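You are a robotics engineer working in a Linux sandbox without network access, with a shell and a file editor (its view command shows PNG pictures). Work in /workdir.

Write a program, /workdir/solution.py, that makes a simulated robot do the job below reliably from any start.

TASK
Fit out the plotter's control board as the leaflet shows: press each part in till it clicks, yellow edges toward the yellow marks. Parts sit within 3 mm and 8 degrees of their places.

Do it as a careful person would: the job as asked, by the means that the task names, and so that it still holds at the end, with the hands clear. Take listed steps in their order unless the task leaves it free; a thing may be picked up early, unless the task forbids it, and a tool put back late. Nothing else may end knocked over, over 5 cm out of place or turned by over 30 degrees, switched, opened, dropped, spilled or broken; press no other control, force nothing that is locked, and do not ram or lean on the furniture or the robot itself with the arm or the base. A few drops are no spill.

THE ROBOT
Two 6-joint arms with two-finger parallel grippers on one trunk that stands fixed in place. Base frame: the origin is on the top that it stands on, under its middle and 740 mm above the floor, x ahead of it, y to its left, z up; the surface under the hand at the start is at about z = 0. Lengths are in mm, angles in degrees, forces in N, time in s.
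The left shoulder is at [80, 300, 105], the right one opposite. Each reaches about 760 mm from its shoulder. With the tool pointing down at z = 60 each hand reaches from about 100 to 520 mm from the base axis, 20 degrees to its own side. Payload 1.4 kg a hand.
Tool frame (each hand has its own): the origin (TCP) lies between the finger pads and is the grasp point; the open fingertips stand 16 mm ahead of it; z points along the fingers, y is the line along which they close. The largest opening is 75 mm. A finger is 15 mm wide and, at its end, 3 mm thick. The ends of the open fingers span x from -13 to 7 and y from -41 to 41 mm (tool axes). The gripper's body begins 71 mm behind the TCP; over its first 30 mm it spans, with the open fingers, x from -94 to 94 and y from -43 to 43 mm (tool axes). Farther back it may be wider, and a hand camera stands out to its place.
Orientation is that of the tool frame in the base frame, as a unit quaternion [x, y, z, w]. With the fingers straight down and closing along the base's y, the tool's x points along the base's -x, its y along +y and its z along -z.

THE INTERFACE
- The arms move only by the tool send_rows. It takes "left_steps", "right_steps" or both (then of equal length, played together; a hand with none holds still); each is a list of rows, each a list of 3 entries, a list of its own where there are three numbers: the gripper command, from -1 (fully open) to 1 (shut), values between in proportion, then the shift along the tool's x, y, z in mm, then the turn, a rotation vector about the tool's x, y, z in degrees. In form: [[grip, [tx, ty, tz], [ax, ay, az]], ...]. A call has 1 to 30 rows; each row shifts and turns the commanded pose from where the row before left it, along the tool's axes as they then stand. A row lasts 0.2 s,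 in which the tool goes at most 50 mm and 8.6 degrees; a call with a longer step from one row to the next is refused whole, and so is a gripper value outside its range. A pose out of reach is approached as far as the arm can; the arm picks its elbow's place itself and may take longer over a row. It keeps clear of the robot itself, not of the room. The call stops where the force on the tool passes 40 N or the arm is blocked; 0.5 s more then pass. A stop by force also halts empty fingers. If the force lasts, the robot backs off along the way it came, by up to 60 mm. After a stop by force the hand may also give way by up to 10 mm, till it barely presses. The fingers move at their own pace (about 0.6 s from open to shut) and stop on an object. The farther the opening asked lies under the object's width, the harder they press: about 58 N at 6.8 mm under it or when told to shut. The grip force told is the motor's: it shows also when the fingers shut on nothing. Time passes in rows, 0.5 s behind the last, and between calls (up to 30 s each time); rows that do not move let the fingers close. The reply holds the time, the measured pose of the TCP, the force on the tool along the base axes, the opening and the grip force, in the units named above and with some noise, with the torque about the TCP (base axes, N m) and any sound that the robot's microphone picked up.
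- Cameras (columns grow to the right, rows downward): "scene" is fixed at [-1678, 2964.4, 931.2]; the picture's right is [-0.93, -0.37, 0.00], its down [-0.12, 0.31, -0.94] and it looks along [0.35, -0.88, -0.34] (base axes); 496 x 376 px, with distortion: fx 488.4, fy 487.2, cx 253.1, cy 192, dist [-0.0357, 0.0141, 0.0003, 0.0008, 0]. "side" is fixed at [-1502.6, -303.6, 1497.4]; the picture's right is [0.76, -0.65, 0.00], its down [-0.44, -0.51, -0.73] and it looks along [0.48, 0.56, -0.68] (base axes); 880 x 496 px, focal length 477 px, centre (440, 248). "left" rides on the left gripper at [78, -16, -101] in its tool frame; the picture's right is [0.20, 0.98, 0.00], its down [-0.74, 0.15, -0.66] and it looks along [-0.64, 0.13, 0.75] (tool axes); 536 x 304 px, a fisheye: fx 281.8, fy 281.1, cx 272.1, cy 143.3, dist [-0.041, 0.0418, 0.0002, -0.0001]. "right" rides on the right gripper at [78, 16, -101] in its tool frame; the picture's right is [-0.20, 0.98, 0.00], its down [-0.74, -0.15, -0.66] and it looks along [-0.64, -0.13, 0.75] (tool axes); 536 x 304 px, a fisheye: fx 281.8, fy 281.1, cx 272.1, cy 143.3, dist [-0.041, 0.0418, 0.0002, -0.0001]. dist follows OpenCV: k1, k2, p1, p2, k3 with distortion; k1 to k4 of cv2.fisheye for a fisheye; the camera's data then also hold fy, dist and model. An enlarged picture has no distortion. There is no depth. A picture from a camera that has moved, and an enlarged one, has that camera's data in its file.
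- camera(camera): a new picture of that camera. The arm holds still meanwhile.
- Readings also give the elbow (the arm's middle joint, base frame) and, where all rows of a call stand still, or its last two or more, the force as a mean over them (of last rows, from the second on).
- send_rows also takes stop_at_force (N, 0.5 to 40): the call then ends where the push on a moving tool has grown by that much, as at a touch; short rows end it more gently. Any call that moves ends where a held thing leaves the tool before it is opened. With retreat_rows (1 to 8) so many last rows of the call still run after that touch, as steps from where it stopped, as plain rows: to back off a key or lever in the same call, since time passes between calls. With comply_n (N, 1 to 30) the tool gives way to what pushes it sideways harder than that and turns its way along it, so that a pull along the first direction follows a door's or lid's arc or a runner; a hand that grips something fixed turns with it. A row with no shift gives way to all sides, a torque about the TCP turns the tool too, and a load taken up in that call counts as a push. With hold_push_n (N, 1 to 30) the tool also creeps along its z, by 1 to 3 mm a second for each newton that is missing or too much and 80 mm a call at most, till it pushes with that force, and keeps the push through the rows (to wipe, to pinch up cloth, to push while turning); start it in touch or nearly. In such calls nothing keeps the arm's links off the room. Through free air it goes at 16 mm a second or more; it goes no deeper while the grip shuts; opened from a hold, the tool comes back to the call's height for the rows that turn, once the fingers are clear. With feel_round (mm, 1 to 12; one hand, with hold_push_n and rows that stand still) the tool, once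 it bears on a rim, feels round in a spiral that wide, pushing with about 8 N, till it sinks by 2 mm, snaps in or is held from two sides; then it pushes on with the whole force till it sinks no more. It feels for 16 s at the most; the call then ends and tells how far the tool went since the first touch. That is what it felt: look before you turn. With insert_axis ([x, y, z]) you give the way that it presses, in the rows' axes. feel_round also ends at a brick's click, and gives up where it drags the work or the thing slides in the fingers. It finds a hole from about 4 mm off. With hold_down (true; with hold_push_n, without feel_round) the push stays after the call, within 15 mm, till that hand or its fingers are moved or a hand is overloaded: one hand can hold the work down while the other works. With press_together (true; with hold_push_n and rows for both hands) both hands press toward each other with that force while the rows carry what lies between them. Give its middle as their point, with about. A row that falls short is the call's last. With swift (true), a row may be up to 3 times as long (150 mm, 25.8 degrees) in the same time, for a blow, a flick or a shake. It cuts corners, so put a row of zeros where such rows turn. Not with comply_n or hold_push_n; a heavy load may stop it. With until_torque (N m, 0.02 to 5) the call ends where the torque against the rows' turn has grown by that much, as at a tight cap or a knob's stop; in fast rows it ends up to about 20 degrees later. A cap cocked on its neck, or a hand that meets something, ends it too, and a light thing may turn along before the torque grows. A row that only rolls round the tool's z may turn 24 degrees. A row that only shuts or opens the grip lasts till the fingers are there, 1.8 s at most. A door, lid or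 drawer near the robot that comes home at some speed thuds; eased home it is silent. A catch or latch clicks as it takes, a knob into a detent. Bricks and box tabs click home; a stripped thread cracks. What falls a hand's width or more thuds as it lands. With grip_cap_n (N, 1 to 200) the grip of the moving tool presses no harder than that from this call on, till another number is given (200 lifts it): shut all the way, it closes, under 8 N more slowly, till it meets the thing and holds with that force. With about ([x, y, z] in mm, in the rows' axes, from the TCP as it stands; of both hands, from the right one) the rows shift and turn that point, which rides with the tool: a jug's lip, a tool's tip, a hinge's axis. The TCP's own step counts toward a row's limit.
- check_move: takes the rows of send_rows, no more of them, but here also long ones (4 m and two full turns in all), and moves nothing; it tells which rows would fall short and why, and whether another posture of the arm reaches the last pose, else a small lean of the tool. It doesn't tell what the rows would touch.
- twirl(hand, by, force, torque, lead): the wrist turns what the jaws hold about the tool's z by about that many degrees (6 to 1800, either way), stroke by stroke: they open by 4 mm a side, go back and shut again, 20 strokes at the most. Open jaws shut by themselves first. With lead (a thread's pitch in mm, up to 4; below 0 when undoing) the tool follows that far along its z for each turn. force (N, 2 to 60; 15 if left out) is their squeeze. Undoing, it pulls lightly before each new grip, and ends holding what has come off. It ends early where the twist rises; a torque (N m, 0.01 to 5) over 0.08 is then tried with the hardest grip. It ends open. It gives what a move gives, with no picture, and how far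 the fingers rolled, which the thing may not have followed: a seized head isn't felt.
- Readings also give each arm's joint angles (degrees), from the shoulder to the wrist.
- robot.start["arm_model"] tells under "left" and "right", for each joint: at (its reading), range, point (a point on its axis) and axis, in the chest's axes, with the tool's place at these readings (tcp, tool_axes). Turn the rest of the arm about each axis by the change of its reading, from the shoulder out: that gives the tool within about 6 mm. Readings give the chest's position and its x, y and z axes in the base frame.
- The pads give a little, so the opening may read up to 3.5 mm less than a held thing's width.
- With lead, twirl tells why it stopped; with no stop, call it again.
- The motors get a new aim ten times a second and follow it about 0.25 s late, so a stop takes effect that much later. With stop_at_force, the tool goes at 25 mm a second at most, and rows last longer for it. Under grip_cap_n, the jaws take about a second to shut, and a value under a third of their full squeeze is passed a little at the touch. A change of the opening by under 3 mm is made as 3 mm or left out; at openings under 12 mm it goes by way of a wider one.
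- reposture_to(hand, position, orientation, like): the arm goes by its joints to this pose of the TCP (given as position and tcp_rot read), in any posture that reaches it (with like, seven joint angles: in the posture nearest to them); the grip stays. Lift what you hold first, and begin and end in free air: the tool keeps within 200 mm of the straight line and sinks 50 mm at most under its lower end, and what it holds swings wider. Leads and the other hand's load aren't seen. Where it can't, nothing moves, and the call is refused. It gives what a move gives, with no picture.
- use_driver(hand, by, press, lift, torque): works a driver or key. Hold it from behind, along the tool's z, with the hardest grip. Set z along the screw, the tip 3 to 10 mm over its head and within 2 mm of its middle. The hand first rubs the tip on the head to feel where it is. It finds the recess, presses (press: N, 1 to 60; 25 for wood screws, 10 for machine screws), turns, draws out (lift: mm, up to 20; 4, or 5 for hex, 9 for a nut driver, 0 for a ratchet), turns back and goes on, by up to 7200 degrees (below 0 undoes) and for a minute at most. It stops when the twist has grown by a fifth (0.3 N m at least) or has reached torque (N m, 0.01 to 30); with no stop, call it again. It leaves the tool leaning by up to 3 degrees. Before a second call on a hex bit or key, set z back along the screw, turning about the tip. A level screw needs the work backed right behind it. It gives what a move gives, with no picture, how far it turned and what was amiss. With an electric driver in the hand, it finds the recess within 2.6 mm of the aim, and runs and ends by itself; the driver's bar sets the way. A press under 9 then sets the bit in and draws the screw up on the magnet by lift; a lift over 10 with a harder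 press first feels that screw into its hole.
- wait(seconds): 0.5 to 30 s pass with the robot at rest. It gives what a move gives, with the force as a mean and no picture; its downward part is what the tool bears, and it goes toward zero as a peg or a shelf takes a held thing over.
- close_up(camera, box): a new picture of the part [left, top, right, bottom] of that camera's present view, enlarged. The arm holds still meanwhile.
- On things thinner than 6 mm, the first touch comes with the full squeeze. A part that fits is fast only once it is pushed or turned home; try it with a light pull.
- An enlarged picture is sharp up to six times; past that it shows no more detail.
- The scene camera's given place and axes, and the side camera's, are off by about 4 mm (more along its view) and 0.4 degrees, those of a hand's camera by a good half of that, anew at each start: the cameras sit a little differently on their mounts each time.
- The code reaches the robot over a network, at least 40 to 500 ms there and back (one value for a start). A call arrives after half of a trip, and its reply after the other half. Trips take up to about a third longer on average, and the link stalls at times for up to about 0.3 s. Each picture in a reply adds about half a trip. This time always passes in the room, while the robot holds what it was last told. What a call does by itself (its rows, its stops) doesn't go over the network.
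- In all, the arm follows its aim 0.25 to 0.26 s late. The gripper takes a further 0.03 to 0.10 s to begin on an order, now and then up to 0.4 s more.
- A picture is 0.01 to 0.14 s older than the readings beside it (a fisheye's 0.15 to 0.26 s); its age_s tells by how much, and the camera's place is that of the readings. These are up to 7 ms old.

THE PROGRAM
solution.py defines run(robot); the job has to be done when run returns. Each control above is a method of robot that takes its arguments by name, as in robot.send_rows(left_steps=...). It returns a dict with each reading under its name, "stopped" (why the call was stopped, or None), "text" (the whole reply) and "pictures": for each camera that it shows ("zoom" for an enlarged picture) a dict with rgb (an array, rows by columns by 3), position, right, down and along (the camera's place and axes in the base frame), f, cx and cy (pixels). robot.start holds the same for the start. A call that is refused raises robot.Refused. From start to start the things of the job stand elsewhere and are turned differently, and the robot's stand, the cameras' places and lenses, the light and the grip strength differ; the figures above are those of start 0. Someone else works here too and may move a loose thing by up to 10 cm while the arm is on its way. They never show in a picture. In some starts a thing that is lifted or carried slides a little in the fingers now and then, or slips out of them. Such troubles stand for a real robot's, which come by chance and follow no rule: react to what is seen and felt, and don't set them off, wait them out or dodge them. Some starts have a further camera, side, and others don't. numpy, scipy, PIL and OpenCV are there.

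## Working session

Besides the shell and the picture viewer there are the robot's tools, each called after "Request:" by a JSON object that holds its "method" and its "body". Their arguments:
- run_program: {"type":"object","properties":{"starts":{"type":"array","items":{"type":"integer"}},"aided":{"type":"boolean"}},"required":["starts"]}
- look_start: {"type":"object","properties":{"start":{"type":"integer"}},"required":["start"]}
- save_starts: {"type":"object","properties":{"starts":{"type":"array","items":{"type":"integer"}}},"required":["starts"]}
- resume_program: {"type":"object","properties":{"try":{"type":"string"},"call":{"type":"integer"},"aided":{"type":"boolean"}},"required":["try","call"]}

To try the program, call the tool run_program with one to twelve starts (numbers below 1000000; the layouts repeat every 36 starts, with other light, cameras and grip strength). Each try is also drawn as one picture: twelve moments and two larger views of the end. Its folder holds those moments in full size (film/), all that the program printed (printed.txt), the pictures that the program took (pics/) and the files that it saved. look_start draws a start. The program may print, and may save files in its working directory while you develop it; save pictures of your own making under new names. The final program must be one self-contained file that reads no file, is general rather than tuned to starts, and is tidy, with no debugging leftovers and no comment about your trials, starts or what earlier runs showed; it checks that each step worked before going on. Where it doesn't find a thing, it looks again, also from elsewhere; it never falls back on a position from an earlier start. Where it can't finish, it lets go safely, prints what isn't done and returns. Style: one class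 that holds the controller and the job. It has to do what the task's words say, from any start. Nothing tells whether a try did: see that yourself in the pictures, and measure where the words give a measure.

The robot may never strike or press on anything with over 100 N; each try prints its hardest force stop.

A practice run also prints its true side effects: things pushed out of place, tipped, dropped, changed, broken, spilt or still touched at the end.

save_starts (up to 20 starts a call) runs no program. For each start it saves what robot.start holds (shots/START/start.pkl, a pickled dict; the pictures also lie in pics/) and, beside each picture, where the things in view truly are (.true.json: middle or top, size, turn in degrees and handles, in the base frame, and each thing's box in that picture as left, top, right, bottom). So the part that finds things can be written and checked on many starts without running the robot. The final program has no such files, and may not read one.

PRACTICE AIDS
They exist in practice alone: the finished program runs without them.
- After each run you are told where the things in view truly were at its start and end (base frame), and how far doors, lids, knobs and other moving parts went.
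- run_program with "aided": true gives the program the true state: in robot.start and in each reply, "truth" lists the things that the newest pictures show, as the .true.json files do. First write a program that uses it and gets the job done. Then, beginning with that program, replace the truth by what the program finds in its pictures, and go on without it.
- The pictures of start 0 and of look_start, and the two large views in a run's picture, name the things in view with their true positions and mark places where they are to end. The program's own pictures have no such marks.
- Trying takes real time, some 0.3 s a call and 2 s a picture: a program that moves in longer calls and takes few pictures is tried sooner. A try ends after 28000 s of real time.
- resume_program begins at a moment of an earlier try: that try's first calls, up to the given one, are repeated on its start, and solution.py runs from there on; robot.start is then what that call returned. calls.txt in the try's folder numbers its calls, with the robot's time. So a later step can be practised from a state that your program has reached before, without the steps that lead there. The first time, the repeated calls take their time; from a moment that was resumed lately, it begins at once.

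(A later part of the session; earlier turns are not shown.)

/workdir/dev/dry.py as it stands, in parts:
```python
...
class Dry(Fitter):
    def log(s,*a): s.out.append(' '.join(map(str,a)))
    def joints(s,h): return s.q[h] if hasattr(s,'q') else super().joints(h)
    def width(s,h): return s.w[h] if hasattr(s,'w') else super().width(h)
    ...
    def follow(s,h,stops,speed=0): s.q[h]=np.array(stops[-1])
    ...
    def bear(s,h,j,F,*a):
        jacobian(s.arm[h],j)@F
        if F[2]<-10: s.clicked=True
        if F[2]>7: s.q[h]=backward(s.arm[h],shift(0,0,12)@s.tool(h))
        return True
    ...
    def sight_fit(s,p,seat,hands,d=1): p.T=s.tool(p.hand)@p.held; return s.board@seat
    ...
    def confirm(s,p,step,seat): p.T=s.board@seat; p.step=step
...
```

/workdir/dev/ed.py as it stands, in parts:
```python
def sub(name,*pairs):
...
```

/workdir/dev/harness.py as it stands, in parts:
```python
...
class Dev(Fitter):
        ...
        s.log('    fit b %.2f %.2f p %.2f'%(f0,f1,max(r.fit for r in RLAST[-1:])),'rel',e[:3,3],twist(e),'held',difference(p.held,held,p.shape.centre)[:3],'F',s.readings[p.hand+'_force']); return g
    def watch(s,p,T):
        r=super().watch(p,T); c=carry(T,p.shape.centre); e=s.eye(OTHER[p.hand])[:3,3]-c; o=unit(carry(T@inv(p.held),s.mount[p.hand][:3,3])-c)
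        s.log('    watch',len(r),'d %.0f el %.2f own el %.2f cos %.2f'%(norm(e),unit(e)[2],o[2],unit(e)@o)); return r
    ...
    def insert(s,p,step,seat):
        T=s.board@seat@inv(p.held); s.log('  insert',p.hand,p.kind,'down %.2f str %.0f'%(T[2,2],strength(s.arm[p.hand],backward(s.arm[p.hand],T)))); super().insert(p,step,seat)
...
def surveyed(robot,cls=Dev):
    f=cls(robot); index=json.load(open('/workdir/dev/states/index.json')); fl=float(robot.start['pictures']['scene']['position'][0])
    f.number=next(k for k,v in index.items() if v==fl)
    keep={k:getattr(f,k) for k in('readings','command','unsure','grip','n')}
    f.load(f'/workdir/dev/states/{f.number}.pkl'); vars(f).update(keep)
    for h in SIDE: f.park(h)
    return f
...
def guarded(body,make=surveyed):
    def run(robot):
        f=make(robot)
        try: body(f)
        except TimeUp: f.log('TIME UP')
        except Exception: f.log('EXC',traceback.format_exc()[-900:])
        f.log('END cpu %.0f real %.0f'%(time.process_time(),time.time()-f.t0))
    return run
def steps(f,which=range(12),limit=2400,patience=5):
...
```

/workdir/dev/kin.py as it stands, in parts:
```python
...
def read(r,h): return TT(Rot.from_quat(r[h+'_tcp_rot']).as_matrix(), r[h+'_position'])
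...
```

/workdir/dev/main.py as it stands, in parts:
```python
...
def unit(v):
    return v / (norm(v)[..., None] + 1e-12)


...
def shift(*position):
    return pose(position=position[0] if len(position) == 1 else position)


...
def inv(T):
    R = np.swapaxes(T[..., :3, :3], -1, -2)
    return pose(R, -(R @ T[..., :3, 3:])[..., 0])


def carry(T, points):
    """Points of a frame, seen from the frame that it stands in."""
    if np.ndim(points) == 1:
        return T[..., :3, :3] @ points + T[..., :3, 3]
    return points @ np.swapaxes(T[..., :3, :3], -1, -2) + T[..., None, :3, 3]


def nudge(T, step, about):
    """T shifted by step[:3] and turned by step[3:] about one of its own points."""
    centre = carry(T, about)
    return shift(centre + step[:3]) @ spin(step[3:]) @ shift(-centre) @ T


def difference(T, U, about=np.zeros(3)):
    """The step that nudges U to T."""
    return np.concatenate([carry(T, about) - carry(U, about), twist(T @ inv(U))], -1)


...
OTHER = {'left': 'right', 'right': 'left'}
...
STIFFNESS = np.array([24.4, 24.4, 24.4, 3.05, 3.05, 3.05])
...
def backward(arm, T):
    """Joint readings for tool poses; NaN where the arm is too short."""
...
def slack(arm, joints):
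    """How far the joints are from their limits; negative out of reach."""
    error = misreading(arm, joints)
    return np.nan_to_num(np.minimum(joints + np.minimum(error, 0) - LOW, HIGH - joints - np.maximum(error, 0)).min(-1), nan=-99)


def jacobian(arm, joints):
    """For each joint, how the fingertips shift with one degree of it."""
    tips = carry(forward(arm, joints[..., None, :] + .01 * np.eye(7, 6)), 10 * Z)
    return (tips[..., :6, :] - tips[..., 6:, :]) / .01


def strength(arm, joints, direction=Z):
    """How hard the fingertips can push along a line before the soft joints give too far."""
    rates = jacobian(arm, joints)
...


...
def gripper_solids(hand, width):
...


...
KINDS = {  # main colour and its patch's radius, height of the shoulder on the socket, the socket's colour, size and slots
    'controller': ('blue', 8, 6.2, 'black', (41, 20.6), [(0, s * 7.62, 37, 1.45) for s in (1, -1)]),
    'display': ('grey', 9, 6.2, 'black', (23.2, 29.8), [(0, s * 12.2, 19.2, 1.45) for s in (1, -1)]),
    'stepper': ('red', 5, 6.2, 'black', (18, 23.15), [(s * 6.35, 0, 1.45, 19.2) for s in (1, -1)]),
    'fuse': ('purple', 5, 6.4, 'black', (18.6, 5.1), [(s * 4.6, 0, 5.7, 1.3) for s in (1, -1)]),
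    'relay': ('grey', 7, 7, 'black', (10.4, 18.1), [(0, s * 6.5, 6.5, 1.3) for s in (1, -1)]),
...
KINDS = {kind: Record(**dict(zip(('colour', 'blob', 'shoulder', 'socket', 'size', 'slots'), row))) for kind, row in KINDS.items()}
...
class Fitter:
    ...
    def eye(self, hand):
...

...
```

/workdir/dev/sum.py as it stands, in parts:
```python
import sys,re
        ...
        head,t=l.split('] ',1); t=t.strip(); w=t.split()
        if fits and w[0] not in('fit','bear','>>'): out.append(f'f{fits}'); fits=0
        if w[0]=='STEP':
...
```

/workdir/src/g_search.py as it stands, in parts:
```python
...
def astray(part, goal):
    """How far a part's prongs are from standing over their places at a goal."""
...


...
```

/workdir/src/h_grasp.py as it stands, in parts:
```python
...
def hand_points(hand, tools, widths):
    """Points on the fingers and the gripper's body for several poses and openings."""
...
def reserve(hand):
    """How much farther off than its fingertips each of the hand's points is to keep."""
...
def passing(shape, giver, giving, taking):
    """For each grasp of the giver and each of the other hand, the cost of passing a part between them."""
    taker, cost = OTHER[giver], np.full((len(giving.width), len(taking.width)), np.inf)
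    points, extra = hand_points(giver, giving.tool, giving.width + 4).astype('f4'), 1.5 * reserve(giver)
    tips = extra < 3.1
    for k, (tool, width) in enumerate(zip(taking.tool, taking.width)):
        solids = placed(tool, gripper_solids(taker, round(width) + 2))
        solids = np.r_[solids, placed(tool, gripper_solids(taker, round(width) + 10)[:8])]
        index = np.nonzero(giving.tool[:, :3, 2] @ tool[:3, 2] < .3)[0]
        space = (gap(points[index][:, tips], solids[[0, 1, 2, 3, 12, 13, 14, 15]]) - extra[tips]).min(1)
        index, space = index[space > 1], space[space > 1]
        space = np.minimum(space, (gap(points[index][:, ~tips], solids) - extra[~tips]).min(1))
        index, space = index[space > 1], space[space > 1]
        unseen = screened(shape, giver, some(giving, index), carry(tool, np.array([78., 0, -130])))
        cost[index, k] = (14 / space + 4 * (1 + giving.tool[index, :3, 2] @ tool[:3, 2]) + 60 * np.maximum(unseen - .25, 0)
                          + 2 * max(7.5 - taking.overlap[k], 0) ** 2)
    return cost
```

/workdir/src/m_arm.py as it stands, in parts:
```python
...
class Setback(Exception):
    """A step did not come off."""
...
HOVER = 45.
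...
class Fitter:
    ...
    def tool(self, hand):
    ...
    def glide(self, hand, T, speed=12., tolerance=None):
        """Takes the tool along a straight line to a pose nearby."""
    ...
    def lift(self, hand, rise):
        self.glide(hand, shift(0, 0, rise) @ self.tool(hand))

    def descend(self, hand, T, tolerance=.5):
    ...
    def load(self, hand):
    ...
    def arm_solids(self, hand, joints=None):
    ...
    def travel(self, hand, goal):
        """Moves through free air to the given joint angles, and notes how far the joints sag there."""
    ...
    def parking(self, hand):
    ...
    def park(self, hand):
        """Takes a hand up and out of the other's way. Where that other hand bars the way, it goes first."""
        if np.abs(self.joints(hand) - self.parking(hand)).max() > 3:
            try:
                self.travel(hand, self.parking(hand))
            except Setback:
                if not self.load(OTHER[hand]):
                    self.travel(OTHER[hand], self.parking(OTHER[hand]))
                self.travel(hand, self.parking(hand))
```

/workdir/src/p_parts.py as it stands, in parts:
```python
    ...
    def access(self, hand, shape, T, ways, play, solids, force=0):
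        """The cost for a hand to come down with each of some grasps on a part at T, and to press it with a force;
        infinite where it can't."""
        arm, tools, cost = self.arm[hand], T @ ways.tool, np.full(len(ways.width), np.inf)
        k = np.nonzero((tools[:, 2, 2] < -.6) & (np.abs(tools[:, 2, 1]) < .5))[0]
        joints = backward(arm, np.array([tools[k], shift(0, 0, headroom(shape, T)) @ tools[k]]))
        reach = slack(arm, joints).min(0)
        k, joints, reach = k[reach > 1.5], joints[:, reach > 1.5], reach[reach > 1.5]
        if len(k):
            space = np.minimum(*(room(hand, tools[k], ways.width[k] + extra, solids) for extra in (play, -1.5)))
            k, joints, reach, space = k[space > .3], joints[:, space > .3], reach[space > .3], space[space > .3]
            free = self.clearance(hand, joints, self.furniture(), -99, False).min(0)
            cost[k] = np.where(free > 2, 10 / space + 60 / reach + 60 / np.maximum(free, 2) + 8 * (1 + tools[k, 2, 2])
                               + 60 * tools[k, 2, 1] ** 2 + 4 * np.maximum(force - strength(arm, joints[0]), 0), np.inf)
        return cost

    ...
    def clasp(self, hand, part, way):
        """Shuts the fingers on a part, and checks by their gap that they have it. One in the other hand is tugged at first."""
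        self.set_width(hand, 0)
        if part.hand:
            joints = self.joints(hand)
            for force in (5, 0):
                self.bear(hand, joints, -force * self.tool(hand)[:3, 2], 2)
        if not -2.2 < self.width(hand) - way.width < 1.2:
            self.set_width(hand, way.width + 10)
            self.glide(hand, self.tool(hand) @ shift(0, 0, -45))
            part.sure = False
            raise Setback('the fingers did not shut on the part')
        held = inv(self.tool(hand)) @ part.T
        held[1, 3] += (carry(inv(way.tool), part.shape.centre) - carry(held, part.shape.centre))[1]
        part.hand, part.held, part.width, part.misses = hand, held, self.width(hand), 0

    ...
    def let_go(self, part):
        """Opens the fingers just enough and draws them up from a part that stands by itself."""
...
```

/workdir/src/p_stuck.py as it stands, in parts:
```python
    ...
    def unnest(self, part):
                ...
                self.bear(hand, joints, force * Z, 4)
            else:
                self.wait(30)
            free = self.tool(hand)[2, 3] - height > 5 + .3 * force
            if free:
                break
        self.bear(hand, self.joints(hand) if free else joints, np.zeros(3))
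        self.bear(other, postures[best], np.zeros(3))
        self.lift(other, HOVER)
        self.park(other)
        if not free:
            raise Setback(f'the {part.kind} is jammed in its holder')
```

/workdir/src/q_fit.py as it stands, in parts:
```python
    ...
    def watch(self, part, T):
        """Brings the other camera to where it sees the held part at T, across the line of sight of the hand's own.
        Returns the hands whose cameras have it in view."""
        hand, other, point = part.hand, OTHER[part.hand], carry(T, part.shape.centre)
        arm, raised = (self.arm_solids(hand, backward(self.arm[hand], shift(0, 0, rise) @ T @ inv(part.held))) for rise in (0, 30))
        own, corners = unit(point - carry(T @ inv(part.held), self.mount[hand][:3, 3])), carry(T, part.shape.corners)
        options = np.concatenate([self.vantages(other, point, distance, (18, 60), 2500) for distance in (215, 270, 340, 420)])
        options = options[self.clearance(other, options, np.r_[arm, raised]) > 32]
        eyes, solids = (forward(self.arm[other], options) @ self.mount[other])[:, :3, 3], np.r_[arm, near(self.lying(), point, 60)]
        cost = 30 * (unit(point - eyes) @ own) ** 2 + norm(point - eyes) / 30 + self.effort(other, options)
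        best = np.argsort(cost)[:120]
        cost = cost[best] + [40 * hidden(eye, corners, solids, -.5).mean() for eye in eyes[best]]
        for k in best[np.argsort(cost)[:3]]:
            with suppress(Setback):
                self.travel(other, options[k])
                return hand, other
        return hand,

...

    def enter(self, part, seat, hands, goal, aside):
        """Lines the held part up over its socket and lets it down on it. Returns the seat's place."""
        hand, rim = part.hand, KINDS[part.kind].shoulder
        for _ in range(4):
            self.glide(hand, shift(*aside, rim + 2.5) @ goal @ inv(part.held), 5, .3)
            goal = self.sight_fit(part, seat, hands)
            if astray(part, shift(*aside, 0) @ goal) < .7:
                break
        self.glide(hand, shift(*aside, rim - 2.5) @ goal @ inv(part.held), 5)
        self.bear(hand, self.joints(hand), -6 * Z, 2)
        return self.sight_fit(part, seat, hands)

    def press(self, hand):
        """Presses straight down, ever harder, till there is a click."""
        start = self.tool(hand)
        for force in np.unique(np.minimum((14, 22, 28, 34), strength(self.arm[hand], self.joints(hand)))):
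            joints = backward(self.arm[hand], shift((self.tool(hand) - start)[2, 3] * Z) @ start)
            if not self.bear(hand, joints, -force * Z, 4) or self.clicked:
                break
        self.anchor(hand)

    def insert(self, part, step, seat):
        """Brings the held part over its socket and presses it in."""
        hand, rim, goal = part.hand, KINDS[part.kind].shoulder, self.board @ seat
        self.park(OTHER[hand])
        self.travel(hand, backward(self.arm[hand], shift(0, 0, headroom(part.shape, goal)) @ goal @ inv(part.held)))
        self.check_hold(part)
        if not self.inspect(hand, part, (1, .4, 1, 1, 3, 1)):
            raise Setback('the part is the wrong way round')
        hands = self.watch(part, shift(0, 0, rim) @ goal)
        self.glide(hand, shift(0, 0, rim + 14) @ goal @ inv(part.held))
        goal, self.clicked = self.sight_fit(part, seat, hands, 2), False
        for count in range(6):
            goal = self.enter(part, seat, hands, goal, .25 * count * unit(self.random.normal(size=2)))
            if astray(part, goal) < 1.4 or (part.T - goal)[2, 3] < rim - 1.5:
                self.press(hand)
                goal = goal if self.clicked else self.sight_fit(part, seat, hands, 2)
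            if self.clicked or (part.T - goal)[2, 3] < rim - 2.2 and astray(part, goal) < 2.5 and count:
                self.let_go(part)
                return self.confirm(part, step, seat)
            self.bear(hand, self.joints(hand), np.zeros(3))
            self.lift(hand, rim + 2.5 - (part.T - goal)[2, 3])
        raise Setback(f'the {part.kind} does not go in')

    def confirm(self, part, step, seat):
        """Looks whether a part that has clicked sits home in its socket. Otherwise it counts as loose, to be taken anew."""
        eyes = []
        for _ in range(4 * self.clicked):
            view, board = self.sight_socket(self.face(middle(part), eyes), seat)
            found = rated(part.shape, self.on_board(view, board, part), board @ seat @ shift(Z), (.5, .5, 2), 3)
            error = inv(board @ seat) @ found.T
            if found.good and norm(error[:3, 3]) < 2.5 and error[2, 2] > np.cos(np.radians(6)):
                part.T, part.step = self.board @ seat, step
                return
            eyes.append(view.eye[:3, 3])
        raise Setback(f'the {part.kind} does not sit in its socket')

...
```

```bash
cd /workdir; cat src/g_search.py
```

```text
# ---------------------------------------------------------------- recognising parts

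CELLS = 26
PLAY = 6


def colours_of(shape):
    return [material for material in np.unique(shape.material) if material < M.metal]


def window(centre, cell, count):
    """Points of a square grid round a point of the camera's frame, at right angles to the line of sight."""
    steps = (np.arange(count) - count / 2 + .5) * cell
    return carry(facing(centre), np.stack([*np.meshgrid(steps, steps), np.full((count, count), norm(centre))], -1))


@lru_cache(None)
def templates(kind):
    """The part's colours and edge directions as they show from all round."""
    shape = part_shape(kind)
    cell, poses, rows = shape.radius / 11.5, [], []
    rays = window(220 * Z, cell / 2, 2 * CELLS).reshape(-1, 3)
    for direction in directions(220):
        T = inv(facing(direction)) @ shift(-shape.centre)
        eye = carry(inv(T), -220 * Z)
        label = shape.material[cast(shape, eye, rays @ T[:3, :3])[1]].reshape(CELLS, 2, CELLS, 2)
        layers = [(label == colour).mean((1, 3)) * (3 if colour == M.yellow else 1) / 250 for colour in colours_of(shape)]
        lines = outline(shape, eye)
        points, out = carry(T, lines.point), lines.out @ T[:3, :3].T
        at = (points[:, 1::-1] * 220 / (220 + points[:, 2:]) / cell + CELLS / 2).astype(int).clip(0, CELLS - 1)
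        weight = np.where(lines.inner == lines.outer, .4, 1)
        for wave in (np.cos, np.sin):
            layers.append(np.zeros((CELLS, CELLS)))
            np.add.at(layers[-1], tuple(at.T), 2.5 * weight / weight.sum() * wave(2 * np.arctan2(out[:, 1], out[:, 0])))
        poses.append(T)
        rows.append(np.ravel(layers))
    return poses, np.array(rows, 'f4')


def likely_poses(kind, view, point, keep):
    """Rough poses in which a part near the point would look most like the view."""
    shape, (poses, rows) = part_shape(kind), templates(kind)
    centre, cell, count = carry(inv(view.eye), point), shape.radius / 11.5, 56
    uv = pixels(view.lens, window(centre, cell / 4, 4 * count))
    seen = in_sight(view, uv)
    image = sample(contrast(view, 1.), uv)
    dx, dy = cv2.Sobel(image, -1, 1, 0) / 8, cv2.Sobel(image, -1, 0, 1) / 8
    energy = (dx * dx + dy * dy).sum(2) + .04
    layers = [cv2.GaussianBlur(sample(evidence(view, colour), uv) * seen, (0, 0), 1) for colour in colours_of(shape)]
    layers += [cv2.GaussianBlur(wave.sum(2) / energy * seen, (0, 0), 2) for wave in (dx * dx - dy * dy, 2 * dx * dy)]
    layers = np.stack([cv2.resize(layer, (count, count), interpolation=cv2.INTER_AREA) for layer in layers], -1)
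    square, found = window(Z, 1, CELLS + 2 * PLAY)[..., :2], []
    for angle in range(0, 360, 10):
        turned = sample(layers, square @ turn(2, -angle)[:2, :2] + count / 2 - .5)
        turned[..., -2:] = turned[..., -2:] @ turn(2, 2 * angle)[:2, :2]
        patches = np.lib.stride_tricks.sliding_window_view(turned, (CELLS, CELLS), (0, 1))
        score = patches.reshape((2 * PLAY + 1) ** 2, -1) @ rows.T
        for k in np.argsort(-score.max(0))[:12]:
            y, x = (np.array(divmod(score[:, k].argmax(), 2 * PLAY + 1)) - PLAY) * cell
            found.append((score[:, k].max(), turn(2, angle) @ shift(x, y, norm(centre)) @ poses[k]))
    best = []
    for _, T in sorted(found, key=lambda entry: -entry[0]):
        if len(best) < keep and all(np.trace(T[:3, :3].T @ U[:3, :3]) < 2.8 for U in best):
            best.append(T)
    return [view.eye @ facing(centre) @ T for T in best]


def agreement(shape, T, view, count=64):
    """How well the view's colours suit a pose: the mean evidence where the shape is coloured, that for
    its yellow edge in square millimetres, and the share of it that shows."""
    points = carry(view.eye, window(carry(inv(view.eye) @ T, shape.centre), 2 * shape.radius / count, count)).reshape(-1, 3)
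    eye = carry(inv(T), view.eye[:3, 3])
    rays = carry(inv(T), points) - eye
    depth, index, _ = cast(shape, eye, rays)
    label = shape.material[index]
    points, label = carry(T, eye + depth[label < M.metal, None] * rays[label < M.metal]), label[label < M.metal]
    seen = shows(view, points)
    uv, label = project(view, points[seen])[None], label[seen]
    if len(label) < 30:
        return Record(colour=0., yellow=0., share=0.)
    values = np.choose(label, [sample(evidence(view, m), uv)[0] if m in label else 0 for m in range(M.metal)])
    return Record(colour=values.mean(), share=seen.mean(),
                  yellow=values[label == M.yellow].sum() * (2 * shape.radius / count) ** 2)


def scored(shape, view, found):
    """Adds a score for edges and colours together to a fitted pose."""
    vars(found).update(vars(agreement(shape, found.T, view)))
    found.score = found.fit + .4 * found.colour + .06 * np.tanh(found.yellow / 15)
    found.good = found.fit > .5 and found.score > .62 and found.count > 60
    return found


def rated(shape, view, T, shift_error, turn_error, **options):
    """The pose near T that suits a view best, with its score."""
    return scored(shape, view, hunt(shape, view, belief(T, shift_error, turn_error), **options))


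def hypotheses(kind, view, point):
    """The poses that a part of this kind near the point may have, the likeliest first."""
    shape = part_shape(kind)
    found = [rated(shape, view, T, 4, 7, size=600, keep=1) for T in likely_poses(kind, view, point, 6)]
    best = max(found, key=lambda each: each.score).T
    found += [rated(shape, view, best @ turn(2, angle), 3, 4) for angle in (0, 180)]
    return sorted(found, key=lambda each: -each.score)


# ---------------------------------------------------------------- clues on the bench

SPOT_ROWS = (234, 600)
SPOTS = grid(3. * np.arange(SPOT_ROWS[0]) - 40, 3. * np.arange(SPOT_ROWS[1]) - 900, (12,)).astype('f4')
NEUTRAL = (M.white, M.grey, M.black, M.metal)


def spot_map(index, values):
    return np.bincount(index, values, len(SPOTS)).astype('f4').reshape(SPOT_ROWS)


def chart(view, spots, board, solids):
    """Lays a wide view out on the bench: at which spots it shows each kind's colour that is not the board's own."""
    eye = view.eye[:3, 3]
    index = np.nonzero(norm(spots - eye) < 2.1 * eye[2])[0]
    index = index[within(view.lens, project(view, spots[index]), 2)]
    index = index[~hidden(eye, spots[index], view.blockers[:9], 2)]
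    index = index[~hidden(eye, spots[index], np.r_[view.blockers[9:], solids], 8)]
    uv, shape = np.array_split(project(view, spots[index])[None], 8, 1), board_shape()
    behind = shape.material[cast(shape, carry(inv(board), eye), (spots[index] - eye) @ board[:3, :3])[1]]

    def showing(material):
        return np.concatenate([sample(evidence(view, material), part)[0] for part in uv])

    def clear_of(*materials):
        return cv2.dilate(spot_map(index, np.isin(behind, materials)), np.ones((3, 3))).ravel()[index] == 0

    odd = np.maximum(-np.max([*map(showing, (M.table, M.pink, M.pcb))], 0), 0) * clear_of(*NEUTRAL, M.yellow, M.green, M.orange)
    clues = {}
    for kind, row in KINDS.items():
        colour = MATERIALS.index(row.colour)
        clues[kind] = (np.maximum(showing(colour), 0) * (clear_of(*NEUTRAL) if colour in NEUTRAL else clear_of(colour))
                       + odd * (.5 if kind == 'controller' else .15))
    return Record(eye=eye, index=index, points=spots[index], clues=clues)


def strike(sheet, solids):
    """Takes the clues out of a chart that these solids account for."""
    rays = sheet.points - sheet.eye
    covered = hidden(sheet.eye, sheet.eye + rays * (sheet.eye[2] / -rays[:, 2:]), solids, 4)
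    for values in sheet.clues.values():
        values[covered] = 0


def clue_map(sheets, kind):
    """How much of a part's colour shows round each spot, as a share of what is usual."""
    index = np.concatenate([sheet.index for sheet in sheets])
    size = KINDS[kind].blob / 3
    total, seen = (cv2.GaussianBlur(spot_map(index, values), (0, 0), size)
                   for values in (np.concatenate([sheet.clues[kind] for sheet in sheets]), None))
    share = total / (seen + .5)
    bands = [cv2.morphologyEx(share, cv2.MORPH_OPEN, np.ones(size)) for size in ((1, 23), (23, 1))]
    return (share - np.maximum(*bands)).ravel()


# ---------------------------------------------------------------- what is known of a part

def new_part(kind, T):
    """A part lies at T, unless a hand has it at the pose held in its tool frame. In its socket, it has a step."""
    return Record(kind=kind, shape=part_shape(kind), T=T, weight=belief(T, 30, 30).weight, view=None, sure=False,
                  yellow=0., hand=None, held=None, width=0., step=None, moves=0, misses=0)


def middle(part):
    return carry(part.T, part.shape.centre)


def lowest(shape, T):
    return carry(T, shape.corners)[..., 2].min(-1)


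def astray(part, goal):
    """How far a part's prongs are from standing over their places at a goal."""
    error = difference(part.T, goal)
    return norm(error[:2]) + .7 * part.shape.radius * np.radians(abs(error[5]))


def headroom(shape, T):
    """How far a part has to be lifted to be carried clear of the other things."""
    return max(CRUISE - lowest(shape, T), 20)


def note(part, found, view, known):
    """Takes a sight of a part into its pose. Tells whether it lies the way round that was thought."""
    part.T, part.weight = merged(part.shape, known, found, view)
    part.view = view
    if part.kind == 'knob' and not part.hand and part.T[2, 2] < -.7:
        part.T = part.T @ shift(0, 0, 17.5) @ turn(0, 180)
    return right_way_round(part, found.T, view)


def right_way_round(part, T, view):
    """Weighs on which side the yellow edge shows, and turns the part's pose about where that is the other one."""
    front, back = (agreement(part.shape, T @ turn(2, angle), view).yellow for angle in (0, 180))
    part.yellow = min(part.yellow + np.tanh((front - back) / 15), 2.5)
    if part.yellow < -.3:
        part.T, part.yellow = part.T @ turn(2, 180), -part.yellow
        return False
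    return True
```

```bash
cd /workdir/dev; cat > /tmp/e1.py <<'E'
import sys; sys.path.insert(0,'/workdir/dev')
from ed import sub
sub('p_parts.py',"if not -2.2 < self.width(hand) - way.width < 1.2:","if not -2.4 < self.width(hand) - way.width < 0:",
"""            cost[k] = np.where(free > 2, 10 / space + 60 / reach + 60 / np.maximum(free, 2) + 8 * (1 + tools[k, 2, 2])
                               + 60 * tools[k, 2, 1] ** 2 + 4 * np.maximum(force - strength(arm, joints[0]), 0), np.inf)
""","""            weakness = np.maximum(force - strength(arm, joints[0]), 0)
            cost[k] = np.where(free > 2, 10 / space + 60 / reach + 60 / np.maximum(free, 2) + 8 * (1 + tools[k, 2, 2])
                               + 60 * tools[k, 2, 1] ** 2 + 3 * weakness + .3 * weakness ** 2, np.inf)
""")
sub('h_grasp.py',
"""    points, extra = hand_points(giver, giving.tool, giving.width + 4).astype('f4'), 1.5 * reserve(giver)
    tips = extra < 3.1
""","""    inner, extra = hand_points(giver, np.eye(4), 0)[:, 1:2] == 0, 1.5 * reserve(giver)
    points = np.where(inner, *(hand_points(giver, giving.tool, giving.width + play) for play in (-1, 4))).astype('f4')
    tips = extra < 3.1
""","gripper_solids(taker, round(width) + 2)","gripper_solids(taker, round(width) - 1)",
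"(14 / space + 4","(20 / space + 4")
sub('p_stuck.py',"""        self.lift(other, HOVER)
        self.park(other)
""","""        self.lift(other, HOVER)
""")
sub('m_arm.py',"""                if not self.load(OTHER[hand]):
                    self.travel(OTHER[hand], self.parking(OTHER[hand]))
""","""                self.travel(OTHER[hand], self.parking(OTHER[hand]))
""","""        self.glide(hand, shift(0, 0, rise) @ self.tool(hand))
""",'''        """Takes the tool straight up, as far as the arm gets."""
        poses = shift(np.outer(np.linspace(0, rise, 12), Z)) @ self.tool(hand)
        reached = np.cumprod(slack(self.arm[hand], backward(self.arm[hand], poses[1:])) > -1).sum()
        self.glide(hand, poses[reached])
''')
sub('q_fit.py',
"""        arm, raised = (self.arm_solids(hand, backward(self.arm[hand], shift(0, 0, rise) @ T @ inv(part.held))) for rise in (0, 30))
""","""        low, high = backward(self.arm[hand], shift(np.outer((0, 30), Z)) @ T @ inv(part.held))
        arm, *swept = (self.arm_solids(hand, joints) for joints in (low, high, low - 30 * jacobian(self.arm[hand], low) @ Z / STIFFNESS))
""","np.r_[arm, raised]) > 32]","np.concatenate([arm, *swept])) > 32]",
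("    def enter(self","    def press(self"),
'''    def land(self, part, goal, drifts, tolerance):
        """Sets the held part on its socket's rim, again and again till it comes to stand right above the goal.
        Each aim allows for the drifts that there were before."""
        hand, foot, rim = part.hand, part.held[:3, 3], KINDS[part.kind].shoulder
        for count in range(16):
            aim = nudge(shift(rim * Z) @ goal @ inv(part.held), -np.mean(drifts, 0) * (1, 1, 0, 1, 1, 1), foot)
            rise = carry(aim, foot)[2] + 3 - carry(self.tool(hand), foot)[2]
            self.follow(hand, backward(self.arm[hand], np.array([shift(rise * Z) @ self.tool(hand), shift(3 * Z) @ aim, aim])))
            self.bear(hand, self.joints(hand), -6 * Z, 2)
            drifts.append(difference(self.tool(hand), aim, foot))
            part.T = self.tool(hand) @ part.held
            if astray(part, goal) < tolerance + .04 * count:
                return

''',
("        goal, self.clicked = self.sight_fit(part, seat, hands, 2), False","    def confirm(self"),
'''        goal, self.clicked = self.sight_fit(part, seat, hands, 2), False
        aim, aside, presses = shift(0, 0, rim + 3) @ goal @ inv(part.held), np.zeros(2), 0
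        self.glide(hand, aim, 5)
        drifts = [difference(self.tool(hand), aim, part.held[:3, 3])]
        for count in range(12):
            self.land(part, shift(*aside, 0) @ goal, drifts, .5 if count else .8)
            goal = self.sight_fit(part, seat, hands)
            if astray(part, shift(*aside, 0) @ goal) < .75 + .06 * count or entered(part, goal):
                self.press(hand)
                goal = goal if self.clicked else self.sight_fit(part, seat, hands, 2)
                if self.clicked or presses and entered(part, goal):
                    self.let_go(part)
                    return self.confirm(part, step, seat)
                presses += 1
                aside = (.3 + .15 * presses) * unit(self.random.normal(0, .4, 2) - (part.T - goal)[:2, 3])
            if presses > 5:
                break
        self.lift(hand, HOVER)
        raise Setback(f'the {part.kind} does not go in')

''')
sub('g_search.py','''def headroom(shape, T):''','''def entered(part, goal):
    """Whether a part's prongs are some way into their slots."""
    return (part.T - goal)[2, 3] < KINDS[part.kind].shoulder - 2 and astray(part, goal) < 2


def headroom(shape, T):''')
E
python3 /tmp/e1.py && cd .. && python3 - <<'E'
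s=open('dev/harness.py').read()
s=s.replace("    def watch(s,p,T):","""    def land(s,p,goal,drifts,tol):
        n=len(drifts); super().land(p,goal,drifts,tol)
        s.log('    land',len(drifts)-n,'astray %.2f'%astray(p,goal),' '.join('%.1f,%.1f'%(d[0],d[1]) for d in drifts[n-(n==1):]))
    def watch(s,p,T):""")
open('dev/harness.py','w').write(s)
s=open('dev/sum.py').read()
s=s.replace("not in('fit','bear','>>')","not in('fit','bear','>>','land')")
open('dev/sum.py','w').write(s)
E
python3 src/build.py; cd dev; (python3 dry.py 4 6 9 > /tmp/d1.txt 2>&1 &) ; python3 dry.py 12 13 16; sleep 5; cat /tmp/d1.txt
```

```text
12 0:r pk 7 l | 1:l | 2:r l | 3:l r l | 4:l r | 5:l r | 6:r l | 7:r l | 8:r l | 9:l r l | 10:r l | 11:l 38s
13 0:ease True l | 1:l | 2:r l | 3:l r | 4:l r | 5:l r | 6:r l | 7:r l | 8:r l | 9:r l | 10:r l | 11:l 27s
16 0:l | 1:r | 2:r l | 3:r l | 4:r l | 5:l r l | 6:r l SOLO | 7:r l | 8:l r | 9:l r | 10:r l | 11:r 33s
4 0:l | 1:l | 2:l r l | 3:l r ASIDE l | 4:l r ASIDE l | 5:l r | 6:l r | 7:r l | 8:r l | 9:r l | 10:r l | 11:l r 39s
6 0:l | 1:l | 2:l r | 3:l r | 4:l r | 5:l r | 6:r l | 7:r l | 8:r l | 9:r l | 10:r l | 11:r 23s
9 0:l | 1:r | 2:l r | 3:l r | 4:l r | 5:r ASIDE l r | 6:r l r | 7:r l | 8:r l r | 9:r l r | 10:r ASIDE r l r | 11:r 36s
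```

```bash
cd /workdir; cat > solution.py <<'E'
import sys; sys.path.insert(0,'/workdir/dev')
from harness import *
run=guarded(lambda f:steps(f,limit=2100))
E
grep -h "END" runs/038_start*/log.txt
```

```text
[1262 c966 v262] END cpu 141 real 1529
[1583 c1038 v267] END cpu 160 real 1658
[1311 c956 v279] END cpu 143 real 1511
[1345 c1112 v294] END cpu 155 real 1510
[1143 c1055 v299] END cpu 141 real 1506
[1399 c1072 v281] END cpu 152 real 1523
```

Request:
{"method": "run_program", "body": {"starts": [4,6,9,16,12,13], "aided": true}}

```text
start 4: the program ran to its end; ended at 1410 s after 1040 calls; force stops 0; side effects: none; picture: runs/040_start4/film.png
truly, at the start (base frame, mm): stepper driver module middle [505.0, 343.0, 13.0], turned 175.0 degrees; stepper driver module middle [232.0, 411.0, 12.0], turned -67.0 degrees; stepper driver module middle [406.0, 450.0, 13.0], turned 31.0 degrees; purple fuse middle [275.0, 546.0, 7.0], turned -80.0 degrees; relay middle [508.0, 182.0, 8.0], turned 128.0 degrees; motor plug middle [446.0, 121.0, 7.0], turned -108.0 degrees; motor plug middle [509.0, 22.0, 7.0], turned 54.0 degrees; motor plug middle [460.0, 34.0, 7.0], turned 170.0 degrees; power plug middle [495.0, 110.0, 6.0], turned 151.0 degrees; menu knob middle [455.0, 234.0, 9.0], turned -16.0 degrees; parts holder middle [255.0, 467.0, 8.0], turned -108.0 degrees; leaflet middle [664.0, 245.0, 133.0], turned -90.0 degrees; parts holder middle [315.0, -40.0, 8.0], turned -90.0 degrees
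truly, at the end (base frame, mm): display module middle [285.0, 218.0, 29.0], turned -90.0 degrees; stepper driver module middle [331.0, 220.0, 33.0], turned -90.0 degrees; stepper driver module middle [331.0, 310.0, 33.0], turned -90.0 degrees; stepper driver module middle [331.0, 265.0, 33.0], turned -90.0 degrees; purple fuse middle [331.0, 180.0, 30.0], turned -90.0 degrees; relay middle [331.0, 140.0, 36.0], turned -90.0 degrees; motor plug middle [377.0, 220.0, 31.0], turned -90.0 degrees; motor plug middle [377.0, 265.0, 31.0], turned -90.0 degrees; motor plug middle [377.0, 310.0, 31.0], turned -90.0 degrees; power plug middle [377.0, 164.0, 31.0], turned -89.0 degrees; menu knob middle [283.0, 150.0, 35.0], turned 32.0 degrees; parts holder middle [255.0, 467.0, 8.0], turned -108.0 degrees; parts holder middle [315.0, -40.0, 8.0], turned -90.0 degrees

start 6: the program ran to its end; ended at 1119 s after 887 calls; force stops 0; side effects: none; picture: runs/040_start6/film.png
truly, at the start (base frame, mm): controller module middle [445.0, 289.0, 9.0], turned -9.0 degrees; display module middle [191.0, 188.0, 8.0], turned 149.0 degrees; stepper driver module middle [167.0, 344.0, 13.0], turned 122.0 degrees; stepper driver module middle [264.0, 403.0, 12.0], turned -97.0 degrees; stepper driver module middle [435.0, 462.0, 13.0], turned 73.0 degrees; purple fuse middle [492.0, 125.0, 2.0], turned 142.0 degrees; relay middle [470.0, -282.0, 8.0], turned 27.0 degrees; motor plug middle [375.0, -145.0, 7.0], turned 30.0 degrees; motor plug middle [571.0, -199.0, 7.0], turned 71.0 degrees; power plug middle [321.0, -166.0, 7.0], turned 44.0 degrees; menu knob middle [443.0, -154.0, 9.0], turned 158.0 degrees; parts holder middle [315.0, 350.0, 8.0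], turned -90.0 degrees; parts holder middle [237.0, -182.0, 8.0], turned -57.0 degrees; leaflet middle [638.0, 81.0, 133.0], turned -88.0 degrees
truly, at the end (base frame, mm): controller module middle [283.0, 146.0, 30.0], turned -90.0 degrees; display module middle [285.0, 68.0, 29.0], turned -90.0 degrees; stepper driver module middle [331.0, 70.0, 33.0], turned -90.0 degrees; stepper driver module middle [331.0, 115.0, 33.0], turned -90.0 degrees; stepper driver module middle [331.0, 160.0, 33.0], turned -90.0 degrees; purple fuse middle [331.0, 30.0, 30.0], turned -90.0 degrees; relay middle [331.0, -10.0, 36.0], turned -90.0 degrees; motor plug middle [377.0, 160.0, 31.0], turned -90.0 degrees; motor plug middle [377.0, 115.0, 31.0], turned -90.0 degrees; power plug middle [377.0, 14.0, 31.0], turned -90.0 degrees; menu knob middle [283.0, 0.0, 35.0], turned -133.0 degrees; parts holder middle [316.0, 349.0, 8.0], turned -90.0 degrees; parts holder middle [237.0, -182.0, 8.0], turned -57.0 degrees

start 9: the program ran to its end; ended at 1297 s after 919 calls; force stops 0; side effects: none; picture: runs/040_start9/film.png
truly, at the start (base frame, mm): display module middle [504.0, -308.0, 8.0], turned 10.0 degrees; stepper driver module middle [374.0, -47.0, 12.0], turned -6.0 degrees; stepper driver module middle [458.0, -77.0, 13.0], turned -136.0 degrees; stepper driver module middle [434.0, 95.0, 13.0], turned -121.0 degrees; purple fuse middle [396.0, 6.0, 2.0], turned -1.0 degrees; relay middle [338.0, -387.0, 16.0], turned -112.0 degrees; motor plug middle [452.0, -428.0, 7.0], turned -120.0 degrees; motor plug middle [302.0, -355.0, 12.0], turned 147.0 degrees; motor plug middle [399.0, -304.0, 8.0], turned -12.0 degrees; power plug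 middle [481.0, -180.0, 6.0], turned -153.0 degrees; menu knob middle [174.0, -489.0, 9.0], turned 10.0 degrees; parts holder middle [300.0, -407.0, 8.0], turned -97.0 degrees; parts holder middle [315.0, 100.0, 8.0], turned -90.0 degrees; leaflet middle [644.0, -116.0, 133.0], turned -92.0 degrees
truly, at the end (base frame, mm): controller module middle [283.0, -104.0, 30.0], turned -90.0 degrees; display module middle [285.0, -182.0, 29.0], turned -90.0 degrees; stepper driver module middle [331.0, -180.0, 33.0], turned -90.0 degrees; stepper driver module middle [331.0, -135.0, 33.0], turned -90.0 degrees; stepper driver module middle [331.0, -90.0, 33.0], turned -90.0 degrees; purple fuse middle [331.0, -220.0, 30.0], turned -90.0 degrees; relay middle [331.0, -260.0, 36.0], turned -90.0 degrees; motor plug middle [302.0, -354.0, 12.0], turned 147.0 degrees; motor plug middle [377.0, -135.0, 31.0], turned -89.0 degrees; power plug middle [377.0, -236.0, 31.0], turned -92.0 degrees; menu knob middle [283.0, -250.0, 35.0], turned 106.0 degrees; parts holder middle [300.0, -407.0, 8.0], turned -97.0 degrees; parts holder middle [315.0, 100.0, 8.0], turned -90.0 degrees

start 16: the program ran to its end; ended at 1428 s after 898 calls; force stops 0; side effects: none; picture: runs/040_start16/film.png
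truly, at the start (base frame, mm): display module middle [463.0, -147.0, 8.0], turned 114.0 degrees; stepper driver module middle [440.0, 21.0, 13.0], turned 64.0 degrees; relay middle [424.0, -69.0, 8.0], turned 152.0 degrees; motor plug middle [336.0, -155.0, 8.0], turned -31.0 degrees; power plug middle [332.0, -430.0, 6.0], turned -178.0 degrees; menu knob middle [417.0, -246.0, 9.0], turned -168.0 degrees; parts holder middle [265.0, -290.0, 8.0], turned -90.0 degrees; parts holder middle [265.0, 250.0, 8.0], turned -90.0 degrees; leaflet middle [603.0, -44.0, 133.0], turned -88.0 degrees
truly, at the end (base frame, mm): controller module middle [233.0, 46.0, 30.0], turned -90.0 degrees; display module middle [235.0, -32.0, 29.0], turned -90.0 degrees; stepper driver module middle [281.0, 60.0, 33.0], turned -90.0 degrees; stepper driver module middle [281.0, -30.0, 33.0], turned -90.0 degrees; stepper driver module middle [281.0, 15.0, 33.0], turned -90.0 degrees; purple fuse middle [281.0, -70.0, 30.0], turned -90.0 degrees; relay middle [281.0, -110.0, 36.0], turned -91.0 degrees; motor plug middle [327.0, -30.0, 31.0], turned -90.0 degrees; motor plug middle [327.0, 15.0, 31.0], turned -90.0 degrees; motor plug middle [327.0, 60.0, 31.0], turned -91.0 degrees; power plug middle [327.0, -86.0, 31.0], turned -90.0 degrees; menu knob middle [233.0, -100.0, 35.0], turned 84.0 degrees; parts holder middle [265.0, -290.0, 8.0], turned -90.0 degrees; parts holder middle [265.0, 250.0, 8.0], turned -90.0 degrees

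start 12: the program ran to its end; ended at 1506 s after 1112 calls; force stops 0; side effects: none; picture: runs/040_start12/film.png
truly, at the start (base frame, mm): controller module middle [225.0, 332.0, 19.0], turned -107.0 degrees; display module middle [432.0, -24.0, 8.0], turned 125.0 degrees; stepper driver module middle [379.0, 319.0, 13.0], turned -10.0 degrees; purple fuse middle [419.0, 324.0, 2.0], turned 169.0 degrees; relay middle [413.0, -199.0, 13.0], turned -4.0 degrees; motor plug middle [315.0, -5.0, 12.0], turned -36.0 degrees; parts holder middle [350.0, -163.0, 8.0], turned -87.0 degrees; parts holder middle [209.0, 410.0, 8.0], turned -107.0 degrees; leaflet middle [651.0, 119.0, 133.0], turned -94.0 degrees
truly, at the end (base frame, mm): controller module middle [283.0, 196.0, 30.0], turned -90.0 degrees; display module middle [285.0, 118.0, 29.0], turned -90.0 degrees; stepper driver module middle [331.0, 165.0, 33.0], turned -90.0 degrees; purple fuse middle [331.0, 80.0, 30.0], turned -90.0 degrees; relay middle [331.0, 40.0, 36.0], turned -90.0 degrees; motor plug middle [377.0, 165.0, 31.0], turned -90.0 degrees; power plug middle [377.0, 64.0, 31.0], turned -91.0 degrees; menu knob middle [283.0, 50.0, 35.0], turned 72.0 degrees; parts holder middle [211.0, 410.0, 8.0], turned -106.0 degrees; parts holder middle [350.0, -163.0, 8.0], turned -87.0 degrees

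start 13: the program ran to its end; ended at 1693 s after 1002 calls; force stops 1, the hardest at 40 N; side effects: none; picture: runs/040_start13/film.png
truly, at the start (base frame, mm): controller module middle [152.0, 469.0, 9.0], turned 110.0 degrees; stepper driver module middle [250.0, 468.0, 13.0], turned -90.0 degrees; stepper driver module middle [458.0, 242.0, 13.0], turned -106.0 degrees; relay middle [264.0, -259.0, 12.0], turned -175.0 degrees; motor plug middle [330.0, -31.0, 21.0], turned 21.0 degrees; menu knob middle [379.0, 186.0, 9.0], turned -148.0 degrees; parts holder middle [265.0, 350.0, 8.0], turned -90.0 degrees; parts holder middle [322.0, -175.0, 8.0], turned -85.0 degrees; leaflet middle [590.0, -18.0, 133.0], turned -95.0 degrees
truly, at the end (base frame, mm): controller module middle [233.0, 146.0, 30.0], turned -90.0 degrees; display module middle [235.0, 68.0, 29.0], turned -90.0 degrees; stepper driver module middle [281.0, 160.0, 33.0], turned -90.0 degrees; stepper driver module middle [281.0, 115.0, 33.0], turned -90.0 degrees; stepper driver module middle [281.0, 70.0, 33.0], turned -90.0 degrees; purple fuse middle [281.0, 30.0, 30.0], turned -90.0 degrees; relay middle [281.0, -10.0, 36.0], turned -90.0 degrees; menu knob middle [233.0, 0.0, 35.0], turned 132.0 degrees; parts holder middle [265.0, 350.0, 8.0], turned -90.0 degrees; parts holder middle [322.0, -175.0, 8.0], turned -85.0 degrees
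```

```bash
cd /workdir; python3 dev/sum.py 040_start{4,6,9,16,12,13} | cut -c1-900
```

```text
040_start4 | 0@6: Tl I f3 ok | 1@74: Tl !c66:fingers did not shut on part search Tl I f2 ok | 2@148: Tl H H I f2 ok | 3@258: Tl H set_aside search Tl I f2 ok | 4@393: Tl H set_aside search Tl I f2 ok | 5@558: Tl H !c443:fingers did not shut on part H I f6 ok | 6@801: Tl H I f2 ok | 7@894: Tr H I f2 ok | 8@966: Tr H I f2 ok | 9@1056: Tr H I f2 ok | 10@1138: Tr !c865:part is not where it was search Tr H !c893:part is not where it was H !c901:part is not where it was H H I f2 ok | 11@1329: Tl !c996:part is not where it was search Tl I f2 ok DONE [0, 1, 2, 3, 4, 5, 6, 7, 8, 9, 10, 11] END cpu 125 real 1426
040_start6 | 0@7: Tl I f2 ok | 1@63: Tl I f4 ok | 2@147: Tl H I f2 ok | 3@247: Tl H I f4 ok | 4@358: Tl H I f4 ok | 5@487: Tl H I f2 ok | 6@570: Tr H I f3 ok | 7@663: Tr H I f3 ok | 8@769: Tr H I f2 ok | 9@854: Tr H I f2 ok | 10@940: Tr H I f3 ok | 11@1061: Tr I f2 ok DONE [0, 1, 2, 3, 4, 5, 6, 7, 8, 9, 10, 11] END cpu 76 real 1151
040_start9 | 0@6: Tl I f2 ok | 1@54: Tr I f3 ok | 2@121: Tl H I f2 ok | 3@202: Tl H I f2 ok | 4@296: Tl !c236:fingers did not shut on part search Tl H I f2 ok | 5@462: Tr set_aside search Tr H set_aside search Tl H I f2 ok | 6@738: Tr H H I f2 ok | 7@859: Tr H I f2 ok | 8@940: Tr H H I f2 ok | 9@1072: shove !c763:motor plug is out of reach shove !c765:motor plug is out of reach shove !c767:motor plug is out of reach GAVE UP 9 | 10@1094: Tr H H I f2 ok | 11@1208: Tr I f3 ok DONE [0, 1, 2, 3, 4, 5, 6, 7, 8, 10, 11] END cpu 119 real 1381
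040_start16 | 0@8: Tl I f3 ok | 1@82: Tr I f3 ok | 2@155: Tr H I f2 ok | 3@247: Tr H I !c203:arm was stopped on its way I !c205:part has left fingers search Tr H I f2 ok | 4@489: Tr H I f4 ok | 5@646: Tl H H I solo f2 ok | 6@765: Tr H I f3 ok | 7@904: Tr H I f2 ok | 8@1001: Tl H I f3 ok | 9@1128: Tl H I f2 ok | 10@1252: Tr H I f2 ok | 11@1344: Tr I f2 ok DONE [0, 1, 2, 3, 4, 5, 6, 7, 8, 9, 10, 11] END cpu 111 real 1469
040_start12 | 0@7: Tr H H H I f5 ok | 1@287: Tl I f3 ok | 2@349: Tr H I f5 ok | 3@563: Tl H I f2 ok | 4@662: Tl H I f3 ok | 5@754: Tl H I f3 ok | 6@867: Tr H I f2 ok | 7@984: Tr H I f3 ok | 8@1077: Tr H I f5 ok | 9@1202: Tl !c887:arm was stopped on its way Tl !c891:arm was stopped on its way Tl H H I f2 ok | 10@1326: Tr H I f3 ok | 11@1418: Tl I f2 ok DONE [0, 1, 2, 3, 4, 5, 6, 7, 8, 9, 10, 11] END cpu 91 real 1577
040_start13 | 0@7: j11.1 !c38:part is not where it was search Tl !c50:part is not where it was search Tl I f2 ok | 1@413: Tl I f2 ok | 2@481: Tr H I f2 ok | 3@569: Tl H I !c263:arm was stopped on its way I !c271:arm was stopped on its way I f2 !c287:arm was stopped on its way H H set_aside search Tr I solo f2 ok | 4@867: Tl H !c443:fingers did not shut on part H I f1 !c477:arm was stopped on its way I f2 ok | 5@1010: Tl H I f4 ok | 6@1132: Tr H I f3 ok | 7@1244: Tr H I f2 ok | 8@1336: Tr H I f2 ok | 9@1428: Tl !c819:arm was stopped on its way Tr H I f2 ok | 10@1531: Tr H I f2 ok | 11@1633: Tl I f2 ok DONE [0, 1, 2, 3, 4, 5, 6, 7, 8, 9, 10, 11] END cpu 118 real 1586
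```

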